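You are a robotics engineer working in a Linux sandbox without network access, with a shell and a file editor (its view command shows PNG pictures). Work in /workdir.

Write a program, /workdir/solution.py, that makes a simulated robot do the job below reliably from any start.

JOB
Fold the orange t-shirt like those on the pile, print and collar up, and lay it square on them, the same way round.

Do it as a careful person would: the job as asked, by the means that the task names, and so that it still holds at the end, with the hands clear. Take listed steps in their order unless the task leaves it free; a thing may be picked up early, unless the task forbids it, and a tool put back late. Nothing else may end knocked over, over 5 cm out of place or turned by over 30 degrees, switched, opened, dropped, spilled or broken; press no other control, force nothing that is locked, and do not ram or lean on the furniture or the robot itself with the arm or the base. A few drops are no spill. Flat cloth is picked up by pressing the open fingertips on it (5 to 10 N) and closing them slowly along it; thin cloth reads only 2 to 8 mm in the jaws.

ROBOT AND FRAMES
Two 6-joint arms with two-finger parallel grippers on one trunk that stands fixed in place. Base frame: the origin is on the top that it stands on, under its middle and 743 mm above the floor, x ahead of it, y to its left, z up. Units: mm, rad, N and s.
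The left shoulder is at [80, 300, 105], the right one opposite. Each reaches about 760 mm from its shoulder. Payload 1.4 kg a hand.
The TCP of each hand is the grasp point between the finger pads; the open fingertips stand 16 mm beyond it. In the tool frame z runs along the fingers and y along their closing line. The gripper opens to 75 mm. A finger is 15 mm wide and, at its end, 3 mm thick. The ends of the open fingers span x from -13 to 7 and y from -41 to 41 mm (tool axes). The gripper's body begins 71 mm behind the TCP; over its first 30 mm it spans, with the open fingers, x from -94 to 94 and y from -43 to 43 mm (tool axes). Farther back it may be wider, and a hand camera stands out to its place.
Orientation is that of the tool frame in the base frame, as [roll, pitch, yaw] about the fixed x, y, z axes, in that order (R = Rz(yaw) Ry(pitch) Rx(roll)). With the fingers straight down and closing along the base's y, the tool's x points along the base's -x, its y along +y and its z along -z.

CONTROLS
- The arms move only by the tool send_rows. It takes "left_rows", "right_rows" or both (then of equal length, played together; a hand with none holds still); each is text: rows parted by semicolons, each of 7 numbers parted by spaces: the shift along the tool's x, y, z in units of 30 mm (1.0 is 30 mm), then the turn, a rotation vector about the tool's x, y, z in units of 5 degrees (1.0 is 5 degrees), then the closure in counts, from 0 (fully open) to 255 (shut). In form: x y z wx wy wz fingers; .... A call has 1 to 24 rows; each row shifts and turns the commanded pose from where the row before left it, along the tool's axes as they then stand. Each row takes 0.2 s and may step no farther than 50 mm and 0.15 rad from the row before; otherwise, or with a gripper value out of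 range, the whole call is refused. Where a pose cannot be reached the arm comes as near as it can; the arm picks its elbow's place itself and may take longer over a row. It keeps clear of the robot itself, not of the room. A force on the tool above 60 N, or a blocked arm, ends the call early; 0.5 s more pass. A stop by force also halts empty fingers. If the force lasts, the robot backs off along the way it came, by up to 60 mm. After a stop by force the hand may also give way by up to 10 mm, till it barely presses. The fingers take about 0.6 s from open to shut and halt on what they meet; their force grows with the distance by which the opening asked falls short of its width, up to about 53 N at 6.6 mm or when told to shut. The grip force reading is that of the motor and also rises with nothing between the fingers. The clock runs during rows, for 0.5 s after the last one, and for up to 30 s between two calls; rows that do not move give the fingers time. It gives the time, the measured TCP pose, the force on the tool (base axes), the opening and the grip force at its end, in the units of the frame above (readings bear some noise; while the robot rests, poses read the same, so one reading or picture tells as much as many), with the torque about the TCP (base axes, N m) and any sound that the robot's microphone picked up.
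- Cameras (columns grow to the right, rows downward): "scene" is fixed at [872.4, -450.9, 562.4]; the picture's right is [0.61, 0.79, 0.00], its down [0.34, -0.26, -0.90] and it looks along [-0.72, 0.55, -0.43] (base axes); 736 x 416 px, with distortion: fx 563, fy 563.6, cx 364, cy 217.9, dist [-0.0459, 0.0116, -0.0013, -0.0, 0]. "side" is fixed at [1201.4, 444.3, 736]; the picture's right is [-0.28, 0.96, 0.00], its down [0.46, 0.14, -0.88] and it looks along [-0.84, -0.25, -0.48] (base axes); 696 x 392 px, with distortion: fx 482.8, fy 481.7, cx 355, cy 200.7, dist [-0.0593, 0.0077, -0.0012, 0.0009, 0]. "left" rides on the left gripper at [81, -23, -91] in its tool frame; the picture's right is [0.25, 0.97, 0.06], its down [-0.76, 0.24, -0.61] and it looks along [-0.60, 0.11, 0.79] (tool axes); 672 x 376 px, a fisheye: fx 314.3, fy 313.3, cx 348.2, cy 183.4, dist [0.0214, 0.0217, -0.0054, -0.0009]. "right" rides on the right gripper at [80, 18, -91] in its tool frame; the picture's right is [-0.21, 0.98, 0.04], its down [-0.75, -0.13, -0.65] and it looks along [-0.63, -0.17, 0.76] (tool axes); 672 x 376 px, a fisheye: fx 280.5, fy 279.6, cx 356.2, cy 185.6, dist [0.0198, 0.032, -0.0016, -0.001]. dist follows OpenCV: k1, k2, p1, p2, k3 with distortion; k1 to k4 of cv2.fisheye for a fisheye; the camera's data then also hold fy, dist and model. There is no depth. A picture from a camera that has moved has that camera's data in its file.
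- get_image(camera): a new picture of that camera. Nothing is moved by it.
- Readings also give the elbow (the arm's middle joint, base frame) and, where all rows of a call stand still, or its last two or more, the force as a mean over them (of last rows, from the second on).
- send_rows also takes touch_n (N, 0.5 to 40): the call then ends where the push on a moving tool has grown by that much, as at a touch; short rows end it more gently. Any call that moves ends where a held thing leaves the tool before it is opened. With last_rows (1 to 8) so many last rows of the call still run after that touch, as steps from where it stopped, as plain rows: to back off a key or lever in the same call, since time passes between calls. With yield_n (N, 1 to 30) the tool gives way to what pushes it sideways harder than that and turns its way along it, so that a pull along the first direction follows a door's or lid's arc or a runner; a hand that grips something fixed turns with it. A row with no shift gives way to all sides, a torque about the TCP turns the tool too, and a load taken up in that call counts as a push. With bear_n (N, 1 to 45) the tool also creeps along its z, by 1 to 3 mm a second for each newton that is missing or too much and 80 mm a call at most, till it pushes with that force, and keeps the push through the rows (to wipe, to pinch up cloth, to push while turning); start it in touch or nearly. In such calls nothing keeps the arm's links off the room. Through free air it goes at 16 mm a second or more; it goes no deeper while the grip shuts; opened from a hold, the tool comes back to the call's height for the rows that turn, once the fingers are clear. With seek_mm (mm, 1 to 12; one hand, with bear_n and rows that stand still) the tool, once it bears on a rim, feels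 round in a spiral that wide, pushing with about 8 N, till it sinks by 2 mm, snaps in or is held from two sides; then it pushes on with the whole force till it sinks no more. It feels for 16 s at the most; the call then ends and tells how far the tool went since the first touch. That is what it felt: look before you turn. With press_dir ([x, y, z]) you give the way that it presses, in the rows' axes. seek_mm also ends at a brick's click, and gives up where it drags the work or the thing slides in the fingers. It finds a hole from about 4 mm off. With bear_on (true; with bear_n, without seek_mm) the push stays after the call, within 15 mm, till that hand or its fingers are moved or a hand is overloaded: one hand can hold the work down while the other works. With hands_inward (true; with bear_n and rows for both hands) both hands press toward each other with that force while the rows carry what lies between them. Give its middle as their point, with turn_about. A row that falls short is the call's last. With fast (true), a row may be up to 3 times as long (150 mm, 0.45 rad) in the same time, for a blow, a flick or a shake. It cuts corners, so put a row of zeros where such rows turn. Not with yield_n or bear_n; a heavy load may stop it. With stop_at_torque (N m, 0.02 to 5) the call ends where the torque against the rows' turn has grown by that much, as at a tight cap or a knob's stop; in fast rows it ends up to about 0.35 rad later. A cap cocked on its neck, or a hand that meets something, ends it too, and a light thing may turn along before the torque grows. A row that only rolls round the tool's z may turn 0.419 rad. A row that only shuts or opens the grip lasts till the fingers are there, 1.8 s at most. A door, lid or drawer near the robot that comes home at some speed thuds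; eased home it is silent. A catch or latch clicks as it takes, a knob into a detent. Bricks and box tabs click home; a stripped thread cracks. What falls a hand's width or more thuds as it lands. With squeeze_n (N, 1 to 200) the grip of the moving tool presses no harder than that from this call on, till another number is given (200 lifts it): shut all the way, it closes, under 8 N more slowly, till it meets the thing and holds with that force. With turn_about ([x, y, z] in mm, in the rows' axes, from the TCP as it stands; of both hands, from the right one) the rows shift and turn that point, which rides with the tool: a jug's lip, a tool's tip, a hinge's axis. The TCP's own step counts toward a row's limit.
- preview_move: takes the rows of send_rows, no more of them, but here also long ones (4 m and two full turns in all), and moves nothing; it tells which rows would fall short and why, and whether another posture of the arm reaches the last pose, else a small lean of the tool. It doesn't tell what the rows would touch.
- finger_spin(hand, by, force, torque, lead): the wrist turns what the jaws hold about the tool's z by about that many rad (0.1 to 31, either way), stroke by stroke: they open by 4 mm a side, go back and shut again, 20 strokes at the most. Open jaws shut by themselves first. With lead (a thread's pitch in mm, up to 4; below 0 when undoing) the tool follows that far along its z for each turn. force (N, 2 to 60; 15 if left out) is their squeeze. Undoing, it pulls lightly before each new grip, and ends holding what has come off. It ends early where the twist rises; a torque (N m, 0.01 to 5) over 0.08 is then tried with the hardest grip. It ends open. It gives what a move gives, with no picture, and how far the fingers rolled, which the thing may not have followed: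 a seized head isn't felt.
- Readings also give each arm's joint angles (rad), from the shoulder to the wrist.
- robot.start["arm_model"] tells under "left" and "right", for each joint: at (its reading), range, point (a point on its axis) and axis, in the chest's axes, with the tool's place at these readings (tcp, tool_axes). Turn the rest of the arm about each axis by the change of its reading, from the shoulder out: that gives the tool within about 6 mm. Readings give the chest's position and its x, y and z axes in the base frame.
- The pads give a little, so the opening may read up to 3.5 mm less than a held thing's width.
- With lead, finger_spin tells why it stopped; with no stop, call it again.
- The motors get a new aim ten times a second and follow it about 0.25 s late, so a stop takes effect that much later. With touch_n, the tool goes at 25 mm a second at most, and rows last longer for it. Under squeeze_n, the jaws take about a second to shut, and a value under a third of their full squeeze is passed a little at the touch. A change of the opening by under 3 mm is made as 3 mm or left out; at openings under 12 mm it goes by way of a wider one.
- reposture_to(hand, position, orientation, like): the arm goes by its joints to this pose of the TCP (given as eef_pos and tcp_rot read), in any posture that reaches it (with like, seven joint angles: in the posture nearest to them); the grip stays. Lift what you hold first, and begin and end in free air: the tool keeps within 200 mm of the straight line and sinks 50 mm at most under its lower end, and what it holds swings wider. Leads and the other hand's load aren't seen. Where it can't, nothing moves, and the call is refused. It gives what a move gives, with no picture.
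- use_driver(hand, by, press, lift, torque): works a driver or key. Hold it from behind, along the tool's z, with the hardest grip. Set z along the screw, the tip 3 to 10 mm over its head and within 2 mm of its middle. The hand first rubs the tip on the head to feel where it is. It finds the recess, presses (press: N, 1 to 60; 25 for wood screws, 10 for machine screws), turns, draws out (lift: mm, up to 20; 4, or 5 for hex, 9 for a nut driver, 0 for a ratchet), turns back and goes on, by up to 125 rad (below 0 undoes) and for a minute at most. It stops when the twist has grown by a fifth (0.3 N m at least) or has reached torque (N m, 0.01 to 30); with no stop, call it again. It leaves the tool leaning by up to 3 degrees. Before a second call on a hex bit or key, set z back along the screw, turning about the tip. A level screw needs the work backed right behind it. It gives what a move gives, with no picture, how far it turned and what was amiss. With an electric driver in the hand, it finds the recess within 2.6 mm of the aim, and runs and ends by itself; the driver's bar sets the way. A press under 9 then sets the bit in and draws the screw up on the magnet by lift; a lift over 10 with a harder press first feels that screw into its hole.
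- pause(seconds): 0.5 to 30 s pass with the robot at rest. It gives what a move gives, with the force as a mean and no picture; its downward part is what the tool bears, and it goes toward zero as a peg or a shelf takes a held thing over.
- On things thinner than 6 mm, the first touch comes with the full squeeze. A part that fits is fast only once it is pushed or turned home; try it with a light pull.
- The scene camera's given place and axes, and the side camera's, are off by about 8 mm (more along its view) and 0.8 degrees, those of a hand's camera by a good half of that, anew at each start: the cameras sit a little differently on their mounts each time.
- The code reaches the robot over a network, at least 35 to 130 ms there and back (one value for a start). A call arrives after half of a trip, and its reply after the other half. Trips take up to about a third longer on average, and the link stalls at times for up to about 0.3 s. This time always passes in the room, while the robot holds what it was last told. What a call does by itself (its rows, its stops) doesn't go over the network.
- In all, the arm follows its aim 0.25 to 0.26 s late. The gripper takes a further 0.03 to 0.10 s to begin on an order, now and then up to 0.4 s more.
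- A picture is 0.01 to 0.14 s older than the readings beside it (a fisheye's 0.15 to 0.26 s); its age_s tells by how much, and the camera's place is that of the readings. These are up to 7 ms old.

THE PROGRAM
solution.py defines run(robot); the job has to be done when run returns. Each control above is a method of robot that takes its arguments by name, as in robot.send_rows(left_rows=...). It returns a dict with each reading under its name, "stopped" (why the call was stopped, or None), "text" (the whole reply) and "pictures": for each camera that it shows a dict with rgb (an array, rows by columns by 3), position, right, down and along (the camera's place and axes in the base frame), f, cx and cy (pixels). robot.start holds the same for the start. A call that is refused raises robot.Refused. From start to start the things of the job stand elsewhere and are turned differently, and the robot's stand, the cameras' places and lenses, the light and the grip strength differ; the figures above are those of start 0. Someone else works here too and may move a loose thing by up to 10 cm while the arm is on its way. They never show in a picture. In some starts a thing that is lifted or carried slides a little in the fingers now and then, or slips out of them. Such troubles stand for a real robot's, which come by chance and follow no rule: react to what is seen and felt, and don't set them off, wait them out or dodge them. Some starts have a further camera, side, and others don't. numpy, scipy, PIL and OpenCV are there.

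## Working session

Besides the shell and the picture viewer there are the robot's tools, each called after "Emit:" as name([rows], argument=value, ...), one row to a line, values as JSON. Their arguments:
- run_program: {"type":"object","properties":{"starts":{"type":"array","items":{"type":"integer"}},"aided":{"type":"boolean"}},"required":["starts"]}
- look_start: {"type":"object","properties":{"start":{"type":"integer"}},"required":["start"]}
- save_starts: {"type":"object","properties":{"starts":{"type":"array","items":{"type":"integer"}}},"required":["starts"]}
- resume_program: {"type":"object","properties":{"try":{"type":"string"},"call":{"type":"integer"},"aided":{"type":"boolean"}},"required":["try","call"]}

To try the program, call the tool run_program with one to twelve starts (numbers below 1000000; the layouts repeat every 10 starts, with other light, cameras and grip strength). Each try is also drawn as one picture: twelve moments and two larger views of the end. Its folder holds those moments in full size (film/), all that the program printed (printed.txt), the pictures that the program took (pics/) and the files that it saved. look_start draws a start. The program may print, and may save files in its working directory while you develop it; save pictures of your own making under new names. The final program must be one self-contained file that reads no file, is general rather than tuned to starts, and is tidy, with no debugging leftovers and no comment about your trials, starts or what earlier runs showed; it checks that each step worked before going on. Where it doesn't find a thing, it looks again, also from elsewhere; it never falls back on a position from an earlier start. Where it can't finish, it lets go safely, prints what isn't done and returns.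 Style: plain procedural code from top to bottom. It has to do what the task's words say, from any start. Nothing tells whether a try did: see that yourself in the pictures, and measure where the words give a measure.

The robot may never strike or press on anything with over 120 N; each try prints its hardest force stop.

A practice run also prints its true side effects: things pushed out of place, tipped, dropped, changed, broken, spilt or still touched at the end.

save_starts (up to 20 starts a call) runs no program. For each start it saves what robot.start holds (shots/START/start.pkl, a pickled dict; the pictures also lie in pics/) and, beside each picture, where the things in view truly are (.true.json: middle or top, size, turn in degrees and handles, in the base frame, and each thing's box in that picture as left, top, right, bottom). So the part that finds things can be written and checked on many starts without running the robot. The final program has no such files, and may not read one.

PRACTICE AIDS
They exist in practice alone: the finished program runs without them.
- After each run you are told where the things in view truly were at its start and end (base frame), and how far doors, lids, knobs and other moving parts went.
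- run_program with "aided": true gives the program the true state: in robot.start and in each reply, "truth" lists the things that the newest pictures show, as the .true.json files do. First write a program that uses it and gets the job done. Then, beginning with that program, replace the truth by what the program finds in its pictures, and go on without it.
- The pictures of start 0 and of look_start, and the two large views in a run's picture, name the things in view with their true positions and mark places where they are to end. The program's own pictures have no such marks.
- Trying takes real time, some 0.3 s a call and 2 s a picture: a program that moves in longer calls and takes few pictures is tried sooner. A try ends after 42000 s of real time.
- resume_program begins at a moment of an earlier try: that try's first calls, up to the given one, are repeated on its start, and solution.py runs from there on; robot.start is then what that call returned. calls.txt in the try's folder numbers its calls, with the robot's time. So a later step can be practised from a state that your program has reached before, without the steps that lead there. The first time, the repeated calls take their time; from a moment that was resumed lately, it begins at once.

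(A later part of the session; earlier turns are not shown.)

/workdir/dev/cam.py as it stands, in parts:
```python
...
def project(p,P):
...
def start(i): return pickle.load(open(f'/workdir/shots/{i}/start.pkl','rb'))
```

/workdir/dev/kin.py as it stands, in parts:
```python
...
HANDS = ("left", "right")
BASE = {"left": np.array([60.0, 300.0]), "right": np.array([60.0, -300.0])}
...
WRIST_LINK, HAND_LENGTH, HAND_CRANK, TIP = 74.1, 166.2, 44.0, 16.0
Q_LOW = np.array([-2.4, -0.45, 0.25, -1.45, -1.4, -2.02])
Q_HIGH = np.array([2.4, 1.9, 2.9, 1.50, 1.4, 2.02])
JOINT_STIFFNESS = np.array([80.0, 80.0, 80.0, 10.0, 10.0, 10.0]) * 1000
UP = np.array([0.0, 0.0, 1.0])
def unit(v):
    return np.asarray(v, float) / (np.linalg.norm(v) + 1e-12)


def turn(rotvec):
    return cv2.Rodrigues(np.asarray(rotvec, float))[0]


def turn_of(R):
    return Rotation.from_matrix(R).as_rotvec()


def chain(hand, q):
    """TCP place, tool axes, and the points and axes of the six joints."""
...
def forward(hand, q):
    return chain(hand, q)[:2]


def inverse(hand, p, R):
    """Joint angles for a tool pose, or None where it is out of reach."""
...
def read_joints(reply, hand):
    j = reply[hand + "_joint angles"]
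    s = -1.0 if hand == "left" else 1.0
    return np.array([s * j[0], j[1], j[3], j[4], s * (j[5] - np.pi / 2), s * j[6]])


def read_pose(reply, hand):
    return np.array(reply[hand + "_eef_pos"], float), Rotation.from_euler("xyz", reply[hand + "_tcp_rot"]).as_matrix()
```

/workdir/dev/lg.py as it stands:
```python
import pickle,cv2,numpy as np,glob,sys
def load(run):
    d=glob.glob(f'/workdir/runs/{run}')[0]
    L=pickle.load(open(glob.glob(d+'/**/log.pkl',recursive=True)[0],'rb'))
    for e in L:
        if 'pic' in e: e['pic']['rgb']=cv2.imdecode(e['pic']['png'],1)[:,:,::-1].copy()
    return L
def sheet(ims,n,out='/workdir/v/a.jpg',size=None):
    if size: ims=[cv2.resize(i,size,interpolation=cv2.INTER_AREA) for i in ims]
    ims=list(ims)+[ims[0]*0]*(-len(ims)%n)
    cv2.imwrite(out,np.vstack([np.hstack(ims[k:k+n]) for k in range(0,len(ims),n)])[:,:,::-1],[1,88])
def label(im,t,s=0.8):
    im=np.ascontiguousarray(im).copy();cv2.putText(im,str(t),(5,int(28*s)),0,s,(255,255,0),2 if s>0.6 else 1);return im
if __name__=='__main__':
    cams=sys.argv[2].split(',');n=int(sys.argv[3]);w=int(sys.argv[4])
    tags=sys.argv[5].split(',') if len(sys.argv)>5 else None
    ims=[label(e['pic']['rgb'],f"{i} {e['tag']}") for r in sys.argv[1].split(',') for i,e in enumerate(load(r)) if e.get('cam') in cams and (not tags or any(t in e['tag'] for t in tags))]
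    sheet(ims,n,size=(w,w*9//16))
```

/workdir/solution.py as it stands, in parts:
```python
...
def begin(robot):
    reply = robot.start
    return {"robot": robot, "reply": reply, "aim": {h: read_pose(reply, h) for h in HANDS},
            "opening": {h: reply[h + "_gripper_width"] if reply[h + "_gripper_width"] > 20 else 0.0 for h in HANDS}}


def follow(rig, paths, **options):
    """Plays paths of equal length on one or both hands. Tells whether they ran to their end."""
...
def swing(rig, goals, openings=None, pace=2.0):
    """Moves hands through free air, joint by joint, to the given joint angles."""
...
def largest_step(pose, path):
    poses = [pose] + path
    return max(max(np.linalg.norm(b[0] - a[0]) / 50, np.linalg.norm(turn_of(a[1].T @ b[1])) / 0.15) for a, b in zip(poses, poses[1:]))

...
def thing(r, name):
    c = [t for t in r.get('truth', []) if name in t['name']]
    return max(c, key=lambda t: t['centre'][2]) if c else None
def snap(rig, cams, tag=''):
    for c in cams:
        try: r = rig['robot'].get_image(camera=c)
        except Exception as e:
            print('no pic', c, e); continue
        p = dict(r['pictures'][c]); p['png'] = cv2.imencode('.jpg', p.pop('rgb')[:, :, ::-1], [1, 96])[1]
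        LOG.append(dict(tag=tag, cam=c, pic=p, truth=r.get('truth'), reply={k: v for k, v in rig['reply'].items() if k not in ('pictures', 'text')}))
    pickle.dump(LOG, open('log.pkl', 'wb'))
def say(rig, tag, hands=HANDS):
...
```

View /workdir/v/a.jpg

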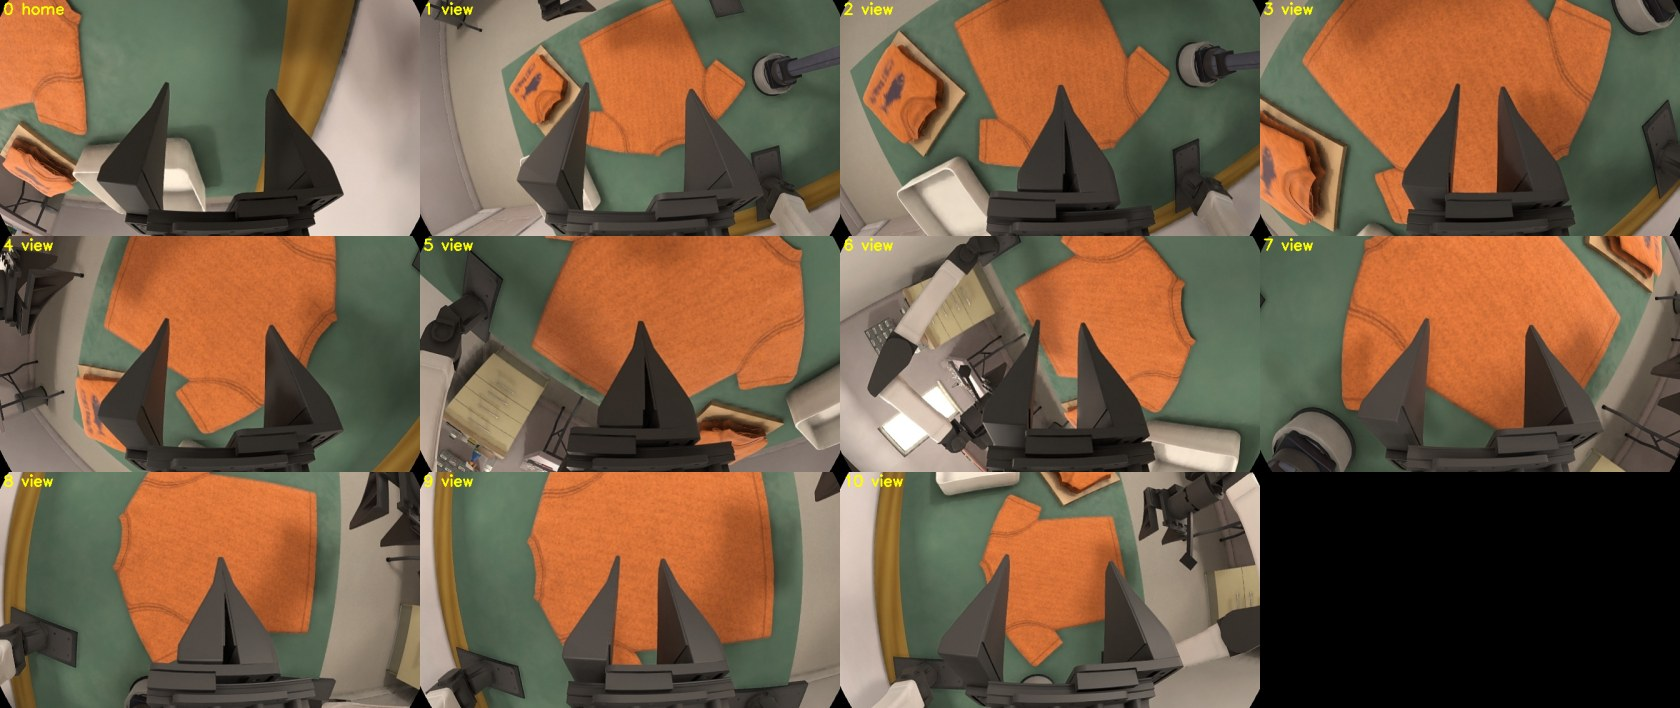

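```bash
cd /workdir/dev; cat > ba.py <<'E'
from kin import *
from lg import *
from cam import project
from scipy.optimize import least_squares
np.set_printoptions(precision=2,suppress=True,linewidth=200)
def rays(p,uv):
    x=(uv[:,0]-p['cx'])/p['f'];y=(uv[:,1]-p['cy'])/p['fy'];d=p['dist']
    if p['model']!='fisheye':
        a=cv2.undistortPoints(np.stack([x,y],-1)[:,None],np.eye(3),np.array(d))[:,0];return np.c_[a,np.ones(len(a))]
    r=np.hypot(x,y)+1e-9;t=r.copy()
    for _ in range(12):
        t2=t*t;t=r/(1+t2*(d[0]+t2*(d[1]+t2*(d[2]+t2*d[3]))))
    return np.c_[x/r*np.sin(t),y/r*np.sin(t),np.cos(t)]
def prep(run):
    L=load(run);T={t['name']:t for e in L for t in e['truth']};z=T['shirt board']['foot_top_z'][0]+3
    c=np.array(T['orange club t-shirt']['centre'][:2]);res=1.25
    X,Y=np.meshgrid(c[0]-np.arange(-300,300,res),c[1]-np.arange(-300,300,res),indexing='ij');G=np.stack([X,Y,X*0+z],-1)
    sift=cv2.SIFT_create(contrastThreshold=0.01)
    for e in L:
        p=e['pic'];uv,ok=project(p,G);uv[~ok]=-9;uv=uv.astype('f4')
        im=cv2.remap(p['rgb'],uv[...,0],uv[...,1],1).astype('f4')
        m=(im[...,0]>1.3*im[...,1])&(im[...,0]>1.8*im[...,2])&(im[...,0]>70)
        m=cv2.erode(m.astype('u1'),np.ones((5,5)))
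        g=np.log(im[...,:2].sum(-1)+20);g=g-cv2.GaussianBlur(g*m,(0,0),8)/(cv2.GaussianBlur(m.astype('f4'),(0,0),8)+1e-6)
        g=np.clip(128+g*m*900,0,255).astype('u1')
        k,d=sift.detectAndCompute(g,m);pt=np.array([a.pt for a in k],'f4').reshape(-1,2)
        e['pt'],e['d']=pt,d
        P=np.c_[c[0]+300-pt[:,1]*res,c[1]+300-pt[:,0]*res,pt[:,0]*0+z]
        e['ray']=rays(p,project(p,P)[0]) if len(pt) else None
        e['R']=np.column_stack([p['right'],p['down'],p['along']]);e['p']=p['position']
    M=[]
    for i in range(len(L)):
        for j in range(i):
            a,b=L[i],L[j]
            if len(a['pt'])<10 or len(b['pt'])<10: continue
            m=[x for x,y in cv2.BFMatcher().knnMatch(a['d'],b['d'],2) if x.distance<0.8*y.distance]
            ia=np.array([x.queryIdx for x in m],int);ib=np.array([x.trainIdx for x in m],int)
            k=np.linalg.norm(a['pt'][ia]-b['pt'][ib],axis=1)<90;ia,ib=ia[k],ib[k]
            if len(ia)<12: continue
            H,k=cv2.findHomography(a['pt'][ia],b['pt'][ib],cv2.RANSAC,2.0);k=k[:,0]>0
            if k.sum()>=15:
                s=np.random.permutation(k.sum())[:30];M.append((i,j,a['ray'][ia[k][s]],b['ray'][ib[k][s]],k.sum()))
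    return L,M,z,T,G
def hit(p,R,r,z):
    d=r@R.T;return p[:2]+d[:,:2]*((z-p[2])/d[:,2])[:,None]
if __name__=='__main__':
    L,M,z,T,G=prep(sys.argv[1]);print(len(M),[sum(m[4] for m in M if i in m[:2]) for i in range(len(L))])
    def poses(x): return [(e['p']+x[6*i:6*i+3],turn(np.radians(x[6*i+3:6*i+6]))@e['R']) for i,e in enumerate(L)]
    def data(P): return np.concatenate([(hit(*P[i],a,z)-hit(*P[j],b,z)).ravel() for i,j,a,b,_ in M])
    f=lambda x:np.r_[data(poses(x)),x/np.tile([6,6,6,4,4,4],len(L))]
    x=least_squares(f,np.zeros(6*len(L)),max_nfev=15).x;P=poses(x);print('rms',data(P).std())
    for i,e in enumerate(L):
        if e['cam'] in HANDS:
            p,R=read_pose(e['reply'],e['cam']);dR=turn(np.radians(x[6*i+3:6*i+6]))
            print(e['cam'],x[6*i:6*i+3],'tcp',P[i][0]+dR@(p-e['p'])-p,'rot',x[6*i+3:6*i+6],'tool',R.T@x[6*i+3:6*i+6])
        else: print(e['cam'],x[6*i:6*i+6])
    ims=[]
    for e,(p,R) in zip(L,P):
        q=dict(e['pic'],position=p,right=R[:,0],down=R[:,1],along=R[:,2]);uv,ok=project(q,G);uv[~ok]=-9;uv=uv.astype('f4')
        im=cv2.remap(q['rgb'],uv[...,0],uv[...,1],1).astype('f4');im[(im.max(-1)-im.min(-1))<18]=np.nan;ims.append(im)
    im=np.nan_to_num(np.nanmedian(ims,0)).astype('u1');im=cv2.resize(im,None,fx=2,fy=2)
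    t=T['orange club t-shirt']
    for c in t['own_corners']+[t['neck']]: cv2.circle(im,(int((G[0,0,1]-c[1])/.625),int((G[0,0,0]-c[0])/.625)),3,(0,255,255),-1)
    cv2.imwrite('/workdir/v/a.jpg',im[:,:,::-1])
E
time python3 ba.py 003_start14 2>&1 | grep -v Warn
```

```text
  im=np.nan_to_num(np.nanmedian(ims,0)).astype('u1');im=cv2.resize(im,None,fx=2,fy=2)
273 [np.int64(2237), np.int64(10075), np.int64(11227), np.int64(8751), np.int64(10968), np.int64(8484), np.int64(7516), np.int64(8774), np.int64(12812), np.int64(9858), np.int64(9467), np.int64(4212), np.int64(7957), np.int64(8008), np.int64(9557), np.int64(10349), np.int64(9206), np.int64(10049), np.int64(8265), np.int64(11639), np.int64(6836), np.int64(7037), np.int64(7015), np.int64(1155)]
rms 0.5935585113399716
left [-4.58 -3.2  -2.49] tcp [-10.44  -7.78  -7.76] rot [ 0.04  3.89 -3.43] tool [-0.1   3.91  3.41]
left [ -2.08  -7.24 -33.33] tcp [ -1.33  -0.68 -33.86] rot [ 3.33 -0.51 -1.53] tool [-2.02 -2.67  1.56]
left [ -7.94   0.97 -24.03] tcp [ -6.36   6.37 -23.52] rot [ 2.42 -0.53 -1.93] tool [-1.48 -2.31  1.52]
left [ -1.59   2.23 -15.22] tcp [ -1.93   7.07 -14.75] rot [ 2.25  0.33 -1.77] tool [-2.45 -1.41  0.55]
left [ -3.33  -4.47 -17.23] tcp [ -6.3   -1.19 -18.59] rot [ 1.95  1.11 -1.56] tool [-2.65  0.65 -0.09]
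left [  6.36  10.1  -11.8 ] tcp [  1.36  13.24 -16.33] rot [ 3.18  0.95 -2.85] tool [-1.3   3.71  1.92]
left [  4.     1.33 -17.51] tcp [  0.21   1.38 -20.03] rot [ 1.93 -0.48 -2.92] tool [-1.78  2.42  1.85]
left [13.72 -1.9  -6.92] tcp [ 12.24  11.5  -11.17] rot [ 6.78  0.13 -1.96] tool [2.33 4.12 5.24]
left [  6.86  -9.08 -18.06] tcp [  8.1    7.85 -20.46] rot [ 7.88 -0.82 -1.73] tool [4.38 2.32 6.41]
left [  1.77  -5.67 -17.43] tcp [  3.68  10.78 -17.22] rot [ 7.4  -0.84 -1.72] tool [4.9  1.05 5.77]
left [  2.58 -21.04 -25.97] tcp [  4.63  -3.94 -30.75] rot [ 8.37 -1.38 -1.34] tool [4.41 0.82 7.33]
right [ 2.18 16.99 -7.93] tcp [-0.62 11.91 -9.09] rot [-0.12  0.86 -3.49] tool [0.01 0.84 3.5 ]
right [ -0.17  -7.09 -30.91] tcp [ -1.65  -4.77 -29.53] rot [ 1.21  1.8  -1.72] tool [-0.58 -0.97  2.53]
right [-14.79   3.81 -22.01] tcp [-13.95   6.43 -21.12] rot [ 1.42  0.05 -1.48] tool [-0.07 -0.63  1.95]
right [ -4.    -6.45 -12.58] tcp [ -1.73  -4.01 -12.41] rot [ 0.75 -0.49 -2.87] tool [-0.62 -0.23  2.93]
right [ -3.6   -2.   -17.18] tcp [  0.43  -1.36 -15.66] rot [ 1.17 -0.71 -2.81] tool [-0.29  0.21  3.11]
right [-2.04  6.97 -8.48] tcp [-0.57  1.1  -9.71] rot [-1.44  0.28 -3.07] tool [0.62 0.43 3.31]
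right [ 3.9   9.67 -9.42] tcp [  3.     3.75 -14.7 ] rot [-1.85  2.5  -2.48] tool [1.29 0.77 3.69]
right [ 5.38  4.38 -8.95] tcp [ 1.14 -1.47 -8.88] rot [-2.02  1.43 -3.  ] tool [0.94 0.09 3.78]
right [  5.48   2.   -17.27] tcp [ -2.05  -0.93 -16.43] rot [-1.4   2.97 -2.23] tool [ 1.78 -0.36  3.53]
right [ -5.04   3.91 -13.37] tcp [-13.57   5.38 -12.37] rot [ 0.37  3.54 -2.04] tool [ 2.11 -0.46  3.49]
right [  5.63  -2.16 -21.55] tcp [ -2.51  -2.57 -22.85] rot [ 0.19  3.53 -2.33] tool [ 1.46 -0.55  3.93]
scene [-27.7   -0.54 -31.86   0.12   0.66   0.25]
side [ 18.99   8.49 -33.62   0.03  -0.24   0.54]
real	0m17.220s
user	0m28.133s
sys	0m0.557s
```

View /workdir/v/a.jpg

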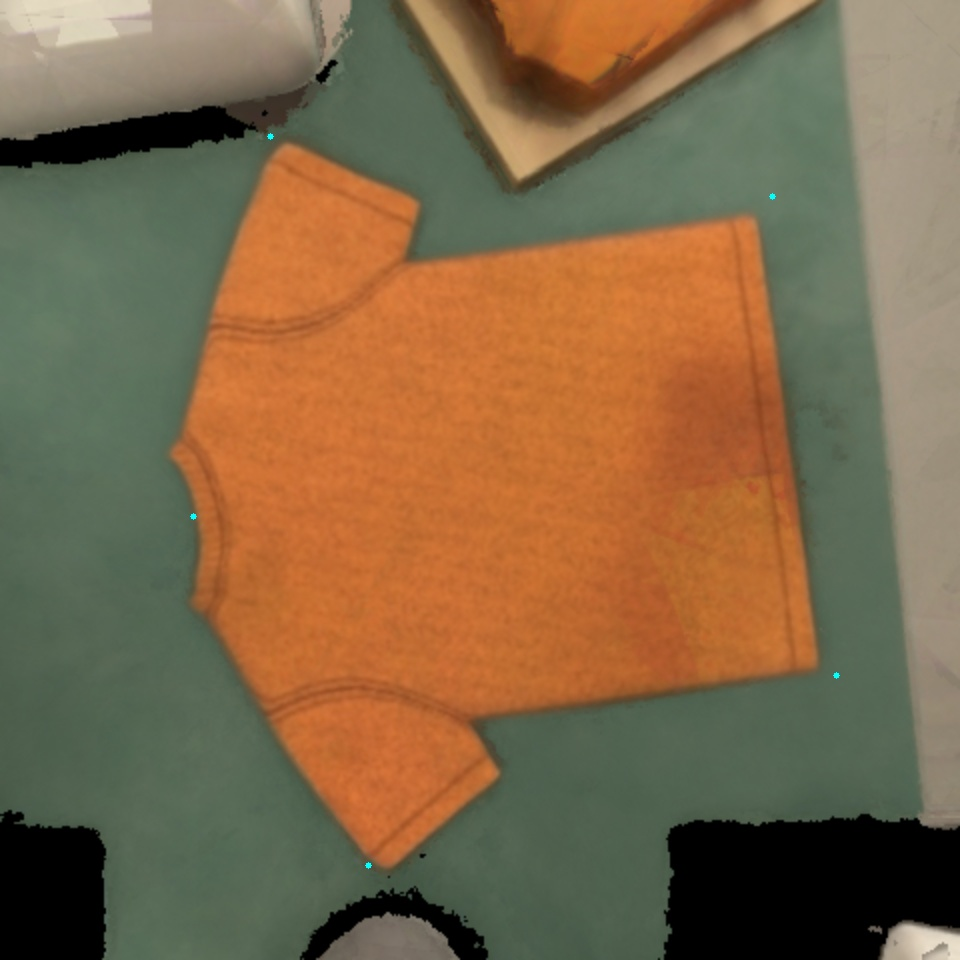

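Emit:
save_starts(starts=[24,34,44,54,64,74,84,94,104,114])

```text
shots/24: start.pkl, pics/000_scene.true.json, pics/000_right.true.json, pics/000_left.true.json, pics/000_side.true.json
shots/34: start.pkl, pics/000_scene.true.json, pics/000_right.true.json, pics/000_left.true.json, pics/000_side.true.json
shots/44: start.pkl, pics/000_scene.true.json, pics/000_right.true.json, pics/000_left.true.json, pics/000_side.true.json
shots/54: start.pkl, pics/000_scene.true.json, pics/000_right.true.json, pics/000_left.true.json, pics/000_side.true.json
shots/64: start.pkl, pics/000_scene.true.json, pics/000_right.true.json, pics/000_left.true.json, pics/000_side.true.json
shots/74: start.pkl, pics/000_scene.true.json, pics/000_right.true.json, pics/000_left.true.json, pics/000_side.true.json
shots/84: start.pkl, pics/000_scene.true.json, pics/000_right.true.json, pics/000_left.true.json, pics/000_side.true.json
shots/94: start.pkl, pics/000_scene.true.json, pics/000_right.true.json, pics/000_left.true.json, pics/000_side.true.json
shots/104: start.pkl, pics/000_scene.true.json, pics/000_right.true.json, pics/000_left.true.json, pics/000_side.true.json
shots/114: start.pkl, pics/000_scene.true.json, pics/000_right.true.json, pics/000_left.true.json, pics/000_side.true.json
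```

```bash
cd /workdir/dev; cat > prim.py <<'E'

from scipy.optimize import least_squares

def tip_of(p, R):
    return p + R @ [-3.0, 0.0, TIP]

def nearest(hand, tip, R, guess=None, level=False):
    """Joint angles that put the fingertips at a place, with the tool as near to the given axes as the arm allows."""
    q = inverse(hand, tip - tip_of(0, R), R)
    if q is not None and q[2] > 0.6:
        return q
    def miss(q):
        p, Rq = forward(hand, q)
        return np.r_[tip_of(p, Rq) - tip, 10 * turn_of(R.T @ Rq), 300 * Rq[2, 1] * level]
    d = tip[:2] - BASE[hand]
    a = np.arctan2(d[1], d[0])
    if guess is None:
        side = np.array([-np.sin(a), np.cos(a), 0])
        guess = [a, 0.7, 1.4, 0.9, 0, np.arctan2(R[:, 0] @ side, R[:, 1] @ side)]
    lo = Q_LOW.copy(); lo[2] = 0.6
    return least_squares(miss, np.clip(guess, lo + 1e-3, Q_HIGH - 1e-3), bounds=(lo, Q_HIGH), max_nfev=60).x

def upright(closing):
    y = unit([closing[0], closing[1], 0])
    return np.column_stack([np.cross(y, -UP), y, -UP])

def pressing(hand, q, force):
    p, R, points, axes = chain(hand, q)
    torque = np.cross(axes, tip_of(p, R) - points) @ (-force * UP)
    return forward(hand, q + torque / JOINT_STIFFNESS)

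def view_joints(rig, h, tgt, H, roll=None):
    s = rig['robot'].start if h in rig['robot'].start.get('pictures', {}) else rig.setdefault('s' + h, None) or rig['robot'].get_image(camera=h)
    if 'mount' + h not in rig:
        p, R = read_pose(s if h + '_eef_pos' in s else rig['reply'], h); c = s['pictures'][h]
        rig['mount' + h] = R.T @ (c['position'] - p), R.T @ np.column_stack([c['right'], c['down'], c['along']]); rig['s' + h] = s
    mp, mR = rig['mount' + h]
    if roll is None: roll = 1.9 * (1 if read_joints(rig['reply'], h)[5] > 0 else -1)
    def res(q):
        p, R = forward(h, q); cp = p + R @ mp; cR = R @ mR
        d = unit(cR.T @ (tgt - cp))
        return np.r_[(cp[:2] - tgt[:2]) / 300, (cp[2] - H) / 40, d[0] * 2, (d[1] + 0.3) * 4, (q[5] - roll) * 2, max(0, 110 - p[2]) / 5]
    d = tgt[:2] - BASE[h]
    lo = Q_LOW.copy(); lo[1] = 0; lo[2] = .65
    return least_squares(res, [np.arctan2(d[1], d[0]), .3, 1.2, 1.3, 0, roll], bounds=(lo, Q_HIGH)).x

def pinch(rig, grips, z, force=7, hover=40):
    """grips: hand -> (xy at the end, closing direction (to the moving finger), opening, share of travel by the TCP)"""
    qs, first = {}, {}
    for h, (xy, closing, opening, share) in grips.items():
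        tip = np.array([*xy, z])
        c = [nearest(h, tip, upright(s * closing), level=True) for s in (1, -1)]
        cost = [np.linalg.norm(turn_of(upright(s * closing).T @ forward(h, q)[1])) + 0.05 * abs(q[5]) for s, q in zip((1, -1), c)]
        qs[h] = c[int(np.argmin(cost))]
        print('   pinch', h, tip, 'cost', min(cost), qs[h], 'miss', tip_of(*forward(h, qs[h])) - tip)
    def at(h, opening, height):
        xy, closing, _, share = grips[h]
        R = forward(h, qs[h])[1]
        return nearest(h, np.array([*xy, z + height]) + R[:, 1] * np.sign(R[:2, 1] @ closing) * share * max(opening - 5, 0) / 2, R, qs[h], level=True)
    swing(rig, {h: at(h, g[2], hover) for h, g in grips.items()}, {h: g[2] for h, g in grips.items()})
    follow(rig, {h: [(*forward(h, at(h, g[2], k)), g[2]) for k in (hover / 2, 6)] + [(*pressing(h, at(h, g[2], 0), f * force), g[2]) for f in (0.3, 0.7, 1)] for h, g in grips.items()})
    say(rig, 'down', list(grips)); snap(rig, list(grips), 'down')
    n = int(max(g[2] for g in grips.values()) / 5)
    follow(rig, {h: [(*pressing(h, at(h, o, 0), force + 0.1 * (i % 2)), o) for i, o in enumerate(np.linspace(g[2], 0, n + 1))][1:] for h, g in grips.items()})
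    say(rig, 'shut', list(grips)); snap(rig, list(grips), 'shut')
    return qs

def carry(rig, qs, ways, openings=None):
    """ways: hand -> list of (tip, R)"""
    paths = {}
    for h, way in ways.items():
        paths[h] = []
        for i, (tip, R) in enumerate(way):
            qs[h] = nearest(h, np.array(tip, float), R, qs[h])
            paths[h].append((*forward(h, qs[h]), openings[i] if openings is not None else rig['opening'][h]))
    fine = {h: [] for h in ways}
    for i in range(len(way)):
        last = {h: paths[h][i - 1] if i else rig['aim'][h] for h in ways}
        n = int(max(largest_step(last[h], [paths[h][i]]) for h in ways) / 0.97) + 1
        for h in ways:
            a, b = last[h], paths[h][i]
            fine[h] += [(a[0] + (b[0] - a[0]) * k / n, a[1] @ turn(turn_of(a[1].T @ b[1]) * k / n), b[2]) for k in range(1, n + 1)]
    return follow(rig, fine)

def fold(rig, grips, ends, z, k=0.7, lean=30, end_z=14, force=7, n=12, release=40):
    qs = pinch(rig, grips, z, force)
    ways = {}
    for h in grips:
        a, b = np.array(grips[h][0]), np.array(ends[h]); R = forward(h, qs[h])[1]
        d = np.array([*unit(b - a), 0]); axis = np.cross(UP, d)
        have = np.arcsin(-R[:, 2] @ d)
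        ways[h] = [([*((a + b) / 2 + (a - b) / 2 * np.cos(t)), z + k * np.linalg.norm(a - b) / 2 * np.sin(t) + end_z * t / np.pi], turn(axis * (np.radians(lean) - have) * t / np.pi) @ R) for t in np.linspace(0, np.pi, n + 1)]
    carry(rig, qs, {h: w[:n // 2 + 1] for h, w in ways.items()})
    say(rig, 'mid', list(grips)); snap(rig, ['scene', 'side', *grips], 'mid')
    carry(rig, qs, {h: w[n // 2 + 1:] for h, w in ways.items()})
    say(rig, 'over', list(grips)); snap(rig, ['scene', 'side', *grips], 'over')
    out = {}
    for h, w in ways.items():
        tip, R = np.array(w[-1][0]), w[-1][1]; d = np.array([*unit(np.array(ends[h]) - grips[h][0]), 0])
        out[h] = [(tip + d * a + UP * b, R) for a, b in ((0.5, 0.5), (1, 1), (4, 2), (14, 8), (24, 25), (28, 60))]
    carry(rig, qs, out, [release / 2] + [release] * 5)
    say(rig, 'let', list(grips))

def look(rig, h, tgt, tag, H=400):
    o = 'left' if h == 'right' else 'right'
    swing(rig, {h: view_joints(rig, h, np.array(tgt, float), H), o: np.array([0, .45, 1.33, 1.37, 0, read_joints(rig['reply'], o)[5] / 2])}, {h: 0})
    say(rig, tag, [h]); snap(rig, ['scene', 'side', h], tag)
E
cat > e_side.py <<'E'

def run(robot):
    rig = begin(robot); s = robot.start
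    V = KEYS[tuple(np.round(s['pictures']['scene']['position']).astype(int).tolist())] // 10
    t = thing(s, 'orange'); z = thing(s, 'board')['foot_top_z'][0] + 2
    c = np.array(t['own_corners'])[:, :2]; o = (c[0] + c[1]) / 2; u = unit(c[1] - c[0]); v = unit(np.array(t['neck'][:2]) - o)
    P = lambda a, b: o + a * u + b * v
    mid = [*P(0, 200), z]
    def F(spec, sd=1, line=74, **kw):
        fold(rig, {h: (P(sd * a, b), unit(sd * cu * u + cv * v), op, sh) for h, (a, b, cu, cv, op, sh) in spec.items()}, {h: P(sd * (2 * line - g[0]), g[1]) for h, g in spec.items()}, z, **kw)
        look(rig, list(spec)[0], mid, 'look')
    print('variant', V)
    if V in (0, 1, 2):
        op = (30, 45, 20)[V]
        for sd in (1, -1): F({'left': (205, 285, 0, 1, op, 0), 'right': (138, 5 + op, 0, -1, op, 1)}, sd)
    if V == 3:
        F({'left': (195, 275, 1, -.6, 35, 1), 'right': (125, 30, 1, 0, 35, 1)}, 1)
        F({'left': (200, 300, 0, 1, 35, 1), 'right': (135, 25, 0, -1, 35, 1)}, -1)
    if V == 4:
        F({'left': (125, 170, 1, 0, 35, 1)}, 1)
        F({'right': (138, 170, 0, 1, 30, 0)}, -1)
    if V == 5:
        F({'left': (170, 245, 1, -1, 40, 1)}, 1)
        F({'right': (175, 250, 0, -1, 35, 1)}, -1)
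    if V == 6:
        F({'left': (195, 275, 1, -.6, 35, 1)}, 1)
        F({'right': (125, 30, 1, 0, 35, 1)}, 1)
    if V == 7:
        F({'right': (125, 70, 1, 0, 35, 1)}, 1)
        F({'right': (138, 70, 0, 1, 30, 0)}, -1, lean=0)
E
cat > mk.py <<'E'
import sys,glob,json
keys={tuple(int(round(v)) for v in json.load(open(f))['position']):int(f.split('/')[3]) for f in glob.glob('/workdir/shots/*/pics/000_scene.json')}
open('/workdir/solution.py','w').write(''.join(open(f'/workdir/dev/{n}.py').read() for n in sys.argv[1:])+f'\nKEYS={keys}\n')
E
cat > fake.py <<'E'
import sys,pickle,runpy,numpy as np,os,json,glob
from kin import *
class Robot:
    Refused=RuntimeError
    def __init__(s,i):
        s.start=pickle.load(open(f'/workdir/shots/{i}/start.pkl','rb'))
        s.start['truth']=[t for f in glob.glob(f'/workdir/shots/{i}/pics/*.true.json') for t in json.load(open(f))['things']]
        s.r=dict(s.start);s.pose={h:read_pose(s.r,h) for h in HANDS}
    def get_image(s,camera): return s.start
    def pause(s,seconds): return s.r
    def send_rows(s,fast=False,**k):
        s.r=dict(s.r)
        for h in HANDS:
            if h+'_rows' not in k: continue
            p,R=s.pose[h];rows=k[h+'_rows'].split(';');assert len(rows)<=24
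            for row in rows:
                a=np.array(row.split(),float);m=3 if fast else 1
                assert np.linalg.norm(a[:3])*30<=50*m and np.radians(np.linalg.norm(a[3:6])*5)<=.15*m,row
                p=p+R@a[:3]*30;R=R@turn(np.radians(a[3:6]*5))
                lo,hi=Q_LOW.copy(),Q_HIGH.copy();Q_LOW[:]-=.035;Q_HIGH[:]+=.035;q=inverse(h,p,R);Q_LOW[:]=lo;Q_HIGH[:]=hi
                if q is None: print('!!! unreachable',h,p)
            s.pose[h]=p,R;g=-1 if h=='left' else 1
            s.r[h+'_eef_pos']=p;s.r[h+'_tcp_rot']=Rotation.from_matrix(R).as_euler('xyz');s.r[h+'_joint angles']=[g*q[0],q[1],0,q[2],q[3],g*q[4]+np.pi/2,g*q[5]]
            s.r[h+'_gripper_width']=max(5,75*(1-a[6]/255))
        s.r['clock']+=len(rows)*.2+.6
        return s.r
os.makedirs('/tmp/fk',exist_ok=True);os.chdir('/tmp/fk')
for i in sys.argv[1:]: runpy.run_path('/workdir/solution.py')['run'](Robot(int(i)))
E
python3 mk.py kin mot dbg prim e_side; python3 fake.py 4 34 44 54 64 74 | grep "pinch\|!!\|variant\|look\|Err"
```

```text
variant 0
   pinch left [113.958  -6.641  -1.   ] cost 0.0698980821922496 [-1.267  0.255  1.986  0.901 -0.    -1.398] miss [-0. -0. -0.]
   pinch right [ 213.131 -245.6     -1.   ] cost 0.00838822931538084 [ 0.299 -0.168  2.43   0.88  -0.     0.168] miss [-0. -0. -0.]
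== look clock 12.4 real 0
   pinch left [520.338  47.724  -1.   ] cost 0.28627170519422834 [-0.508  1.089  0.6    1.244 -0.147 -0.606] miss [-0.102  0.06  -0.037]
   pinch right [ 486.694 -209.003   -1.   ] cost 0.0035961054296410303 [ 0.203  0.892  0.981  1.269 -0.     0.072] miss [-0. -0. -0.]
== look clock 25.0 real 0
variant 3
   pinch left [125.181 -15.229  -1.   ] cost 0.020871862216556004 [-1.315  0.406  1.78   0.956 -0.    -0.417] miss [-0.  0.  0.]
   pinch right [ 226.672 -248.834   -1.   ] cost 0.059309230504838724 [ 0.518 -0.242  2.487  0.897 -0.    -1.186] miss [ 0. -0. -0.]
== look clock 14.0 real 0
   pinch left [513.416  61.932  -1.   ] cost 0.2255199433637005 [-0.478  1.087  0.6    1.292 -0.111 -0.595] miss [-0.08   0.043 -0.029]
   pinch right [ 485.031 -219.315   -1.   ] cost 0.0025652071577798473 [ 0.183  0.872  1.017  1.253 -0.     0.051] miss [-0. -0.  0.]
== look clock 28.4 real 0
variant 4
   pinch left [ 208.324 -110.041   -1.   ] cost 0.009790074858414563 [-1.242  0.886  0.991  1.265 -0.     0.196] miss [-0.  0. -0.]
== look clock 13.6 real 0
   pinch right [469.001 -75.168  -1.   ] cost 0.017277578147974097 [0.473 1.095 0.6   1.447 0.    0.342] miss [-0. -0. -0.]
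== look clock 26.6 real 0
variant 5
   pinch left [153.892 -41.655  -1.   ] cost 0.02927173645350181 [-1.239  0.509  1.626  1.007 -0.    -0.585] miss [-0.  0.  0.]
== look clock 13.4 real 0
   pinch right [495.19    9.048  -1.   ] cost 0.3079198011360518 [0.628 1.091 0.6   1.197 0.129 0.461] miss [-0.096 -0.072 -0.038]
== look clock 26.4 real 0
variant 6
   pinch left [125.181 -15.229  -1.   ] cost 0.020871862216556004 [-1.315  0.406  1.78   0.956 -0.    -0.417] miss [-0.  0.  0.]
== look clock 13.8 real 0
   pinch right [ 226.672 -248.834   -1.   ] cost 0.059309230504838724 [ 0.518 -0.242  2.487  0.897 -0.    -1.186] miss [ 0. -0. -0.]
== look clock 27.6 real 0
variant 7
   pinch right [ 221.43  -209.179   -1.   ] cost 0.05017650733100316 [ 0.7   -0.163  2.426  0.879 -0.    -1.004] miss [ 0. -0. -0.]
== look clock 13.2 real 0
   pinch right [ 482.107 -174.305   -1.   ] cost 0.007228470165129689 [ 0.276  0.913  0.941  1.287 -0.     0.145] miss [-0. -0.  0.]
== look clock 27.6 real 0
```

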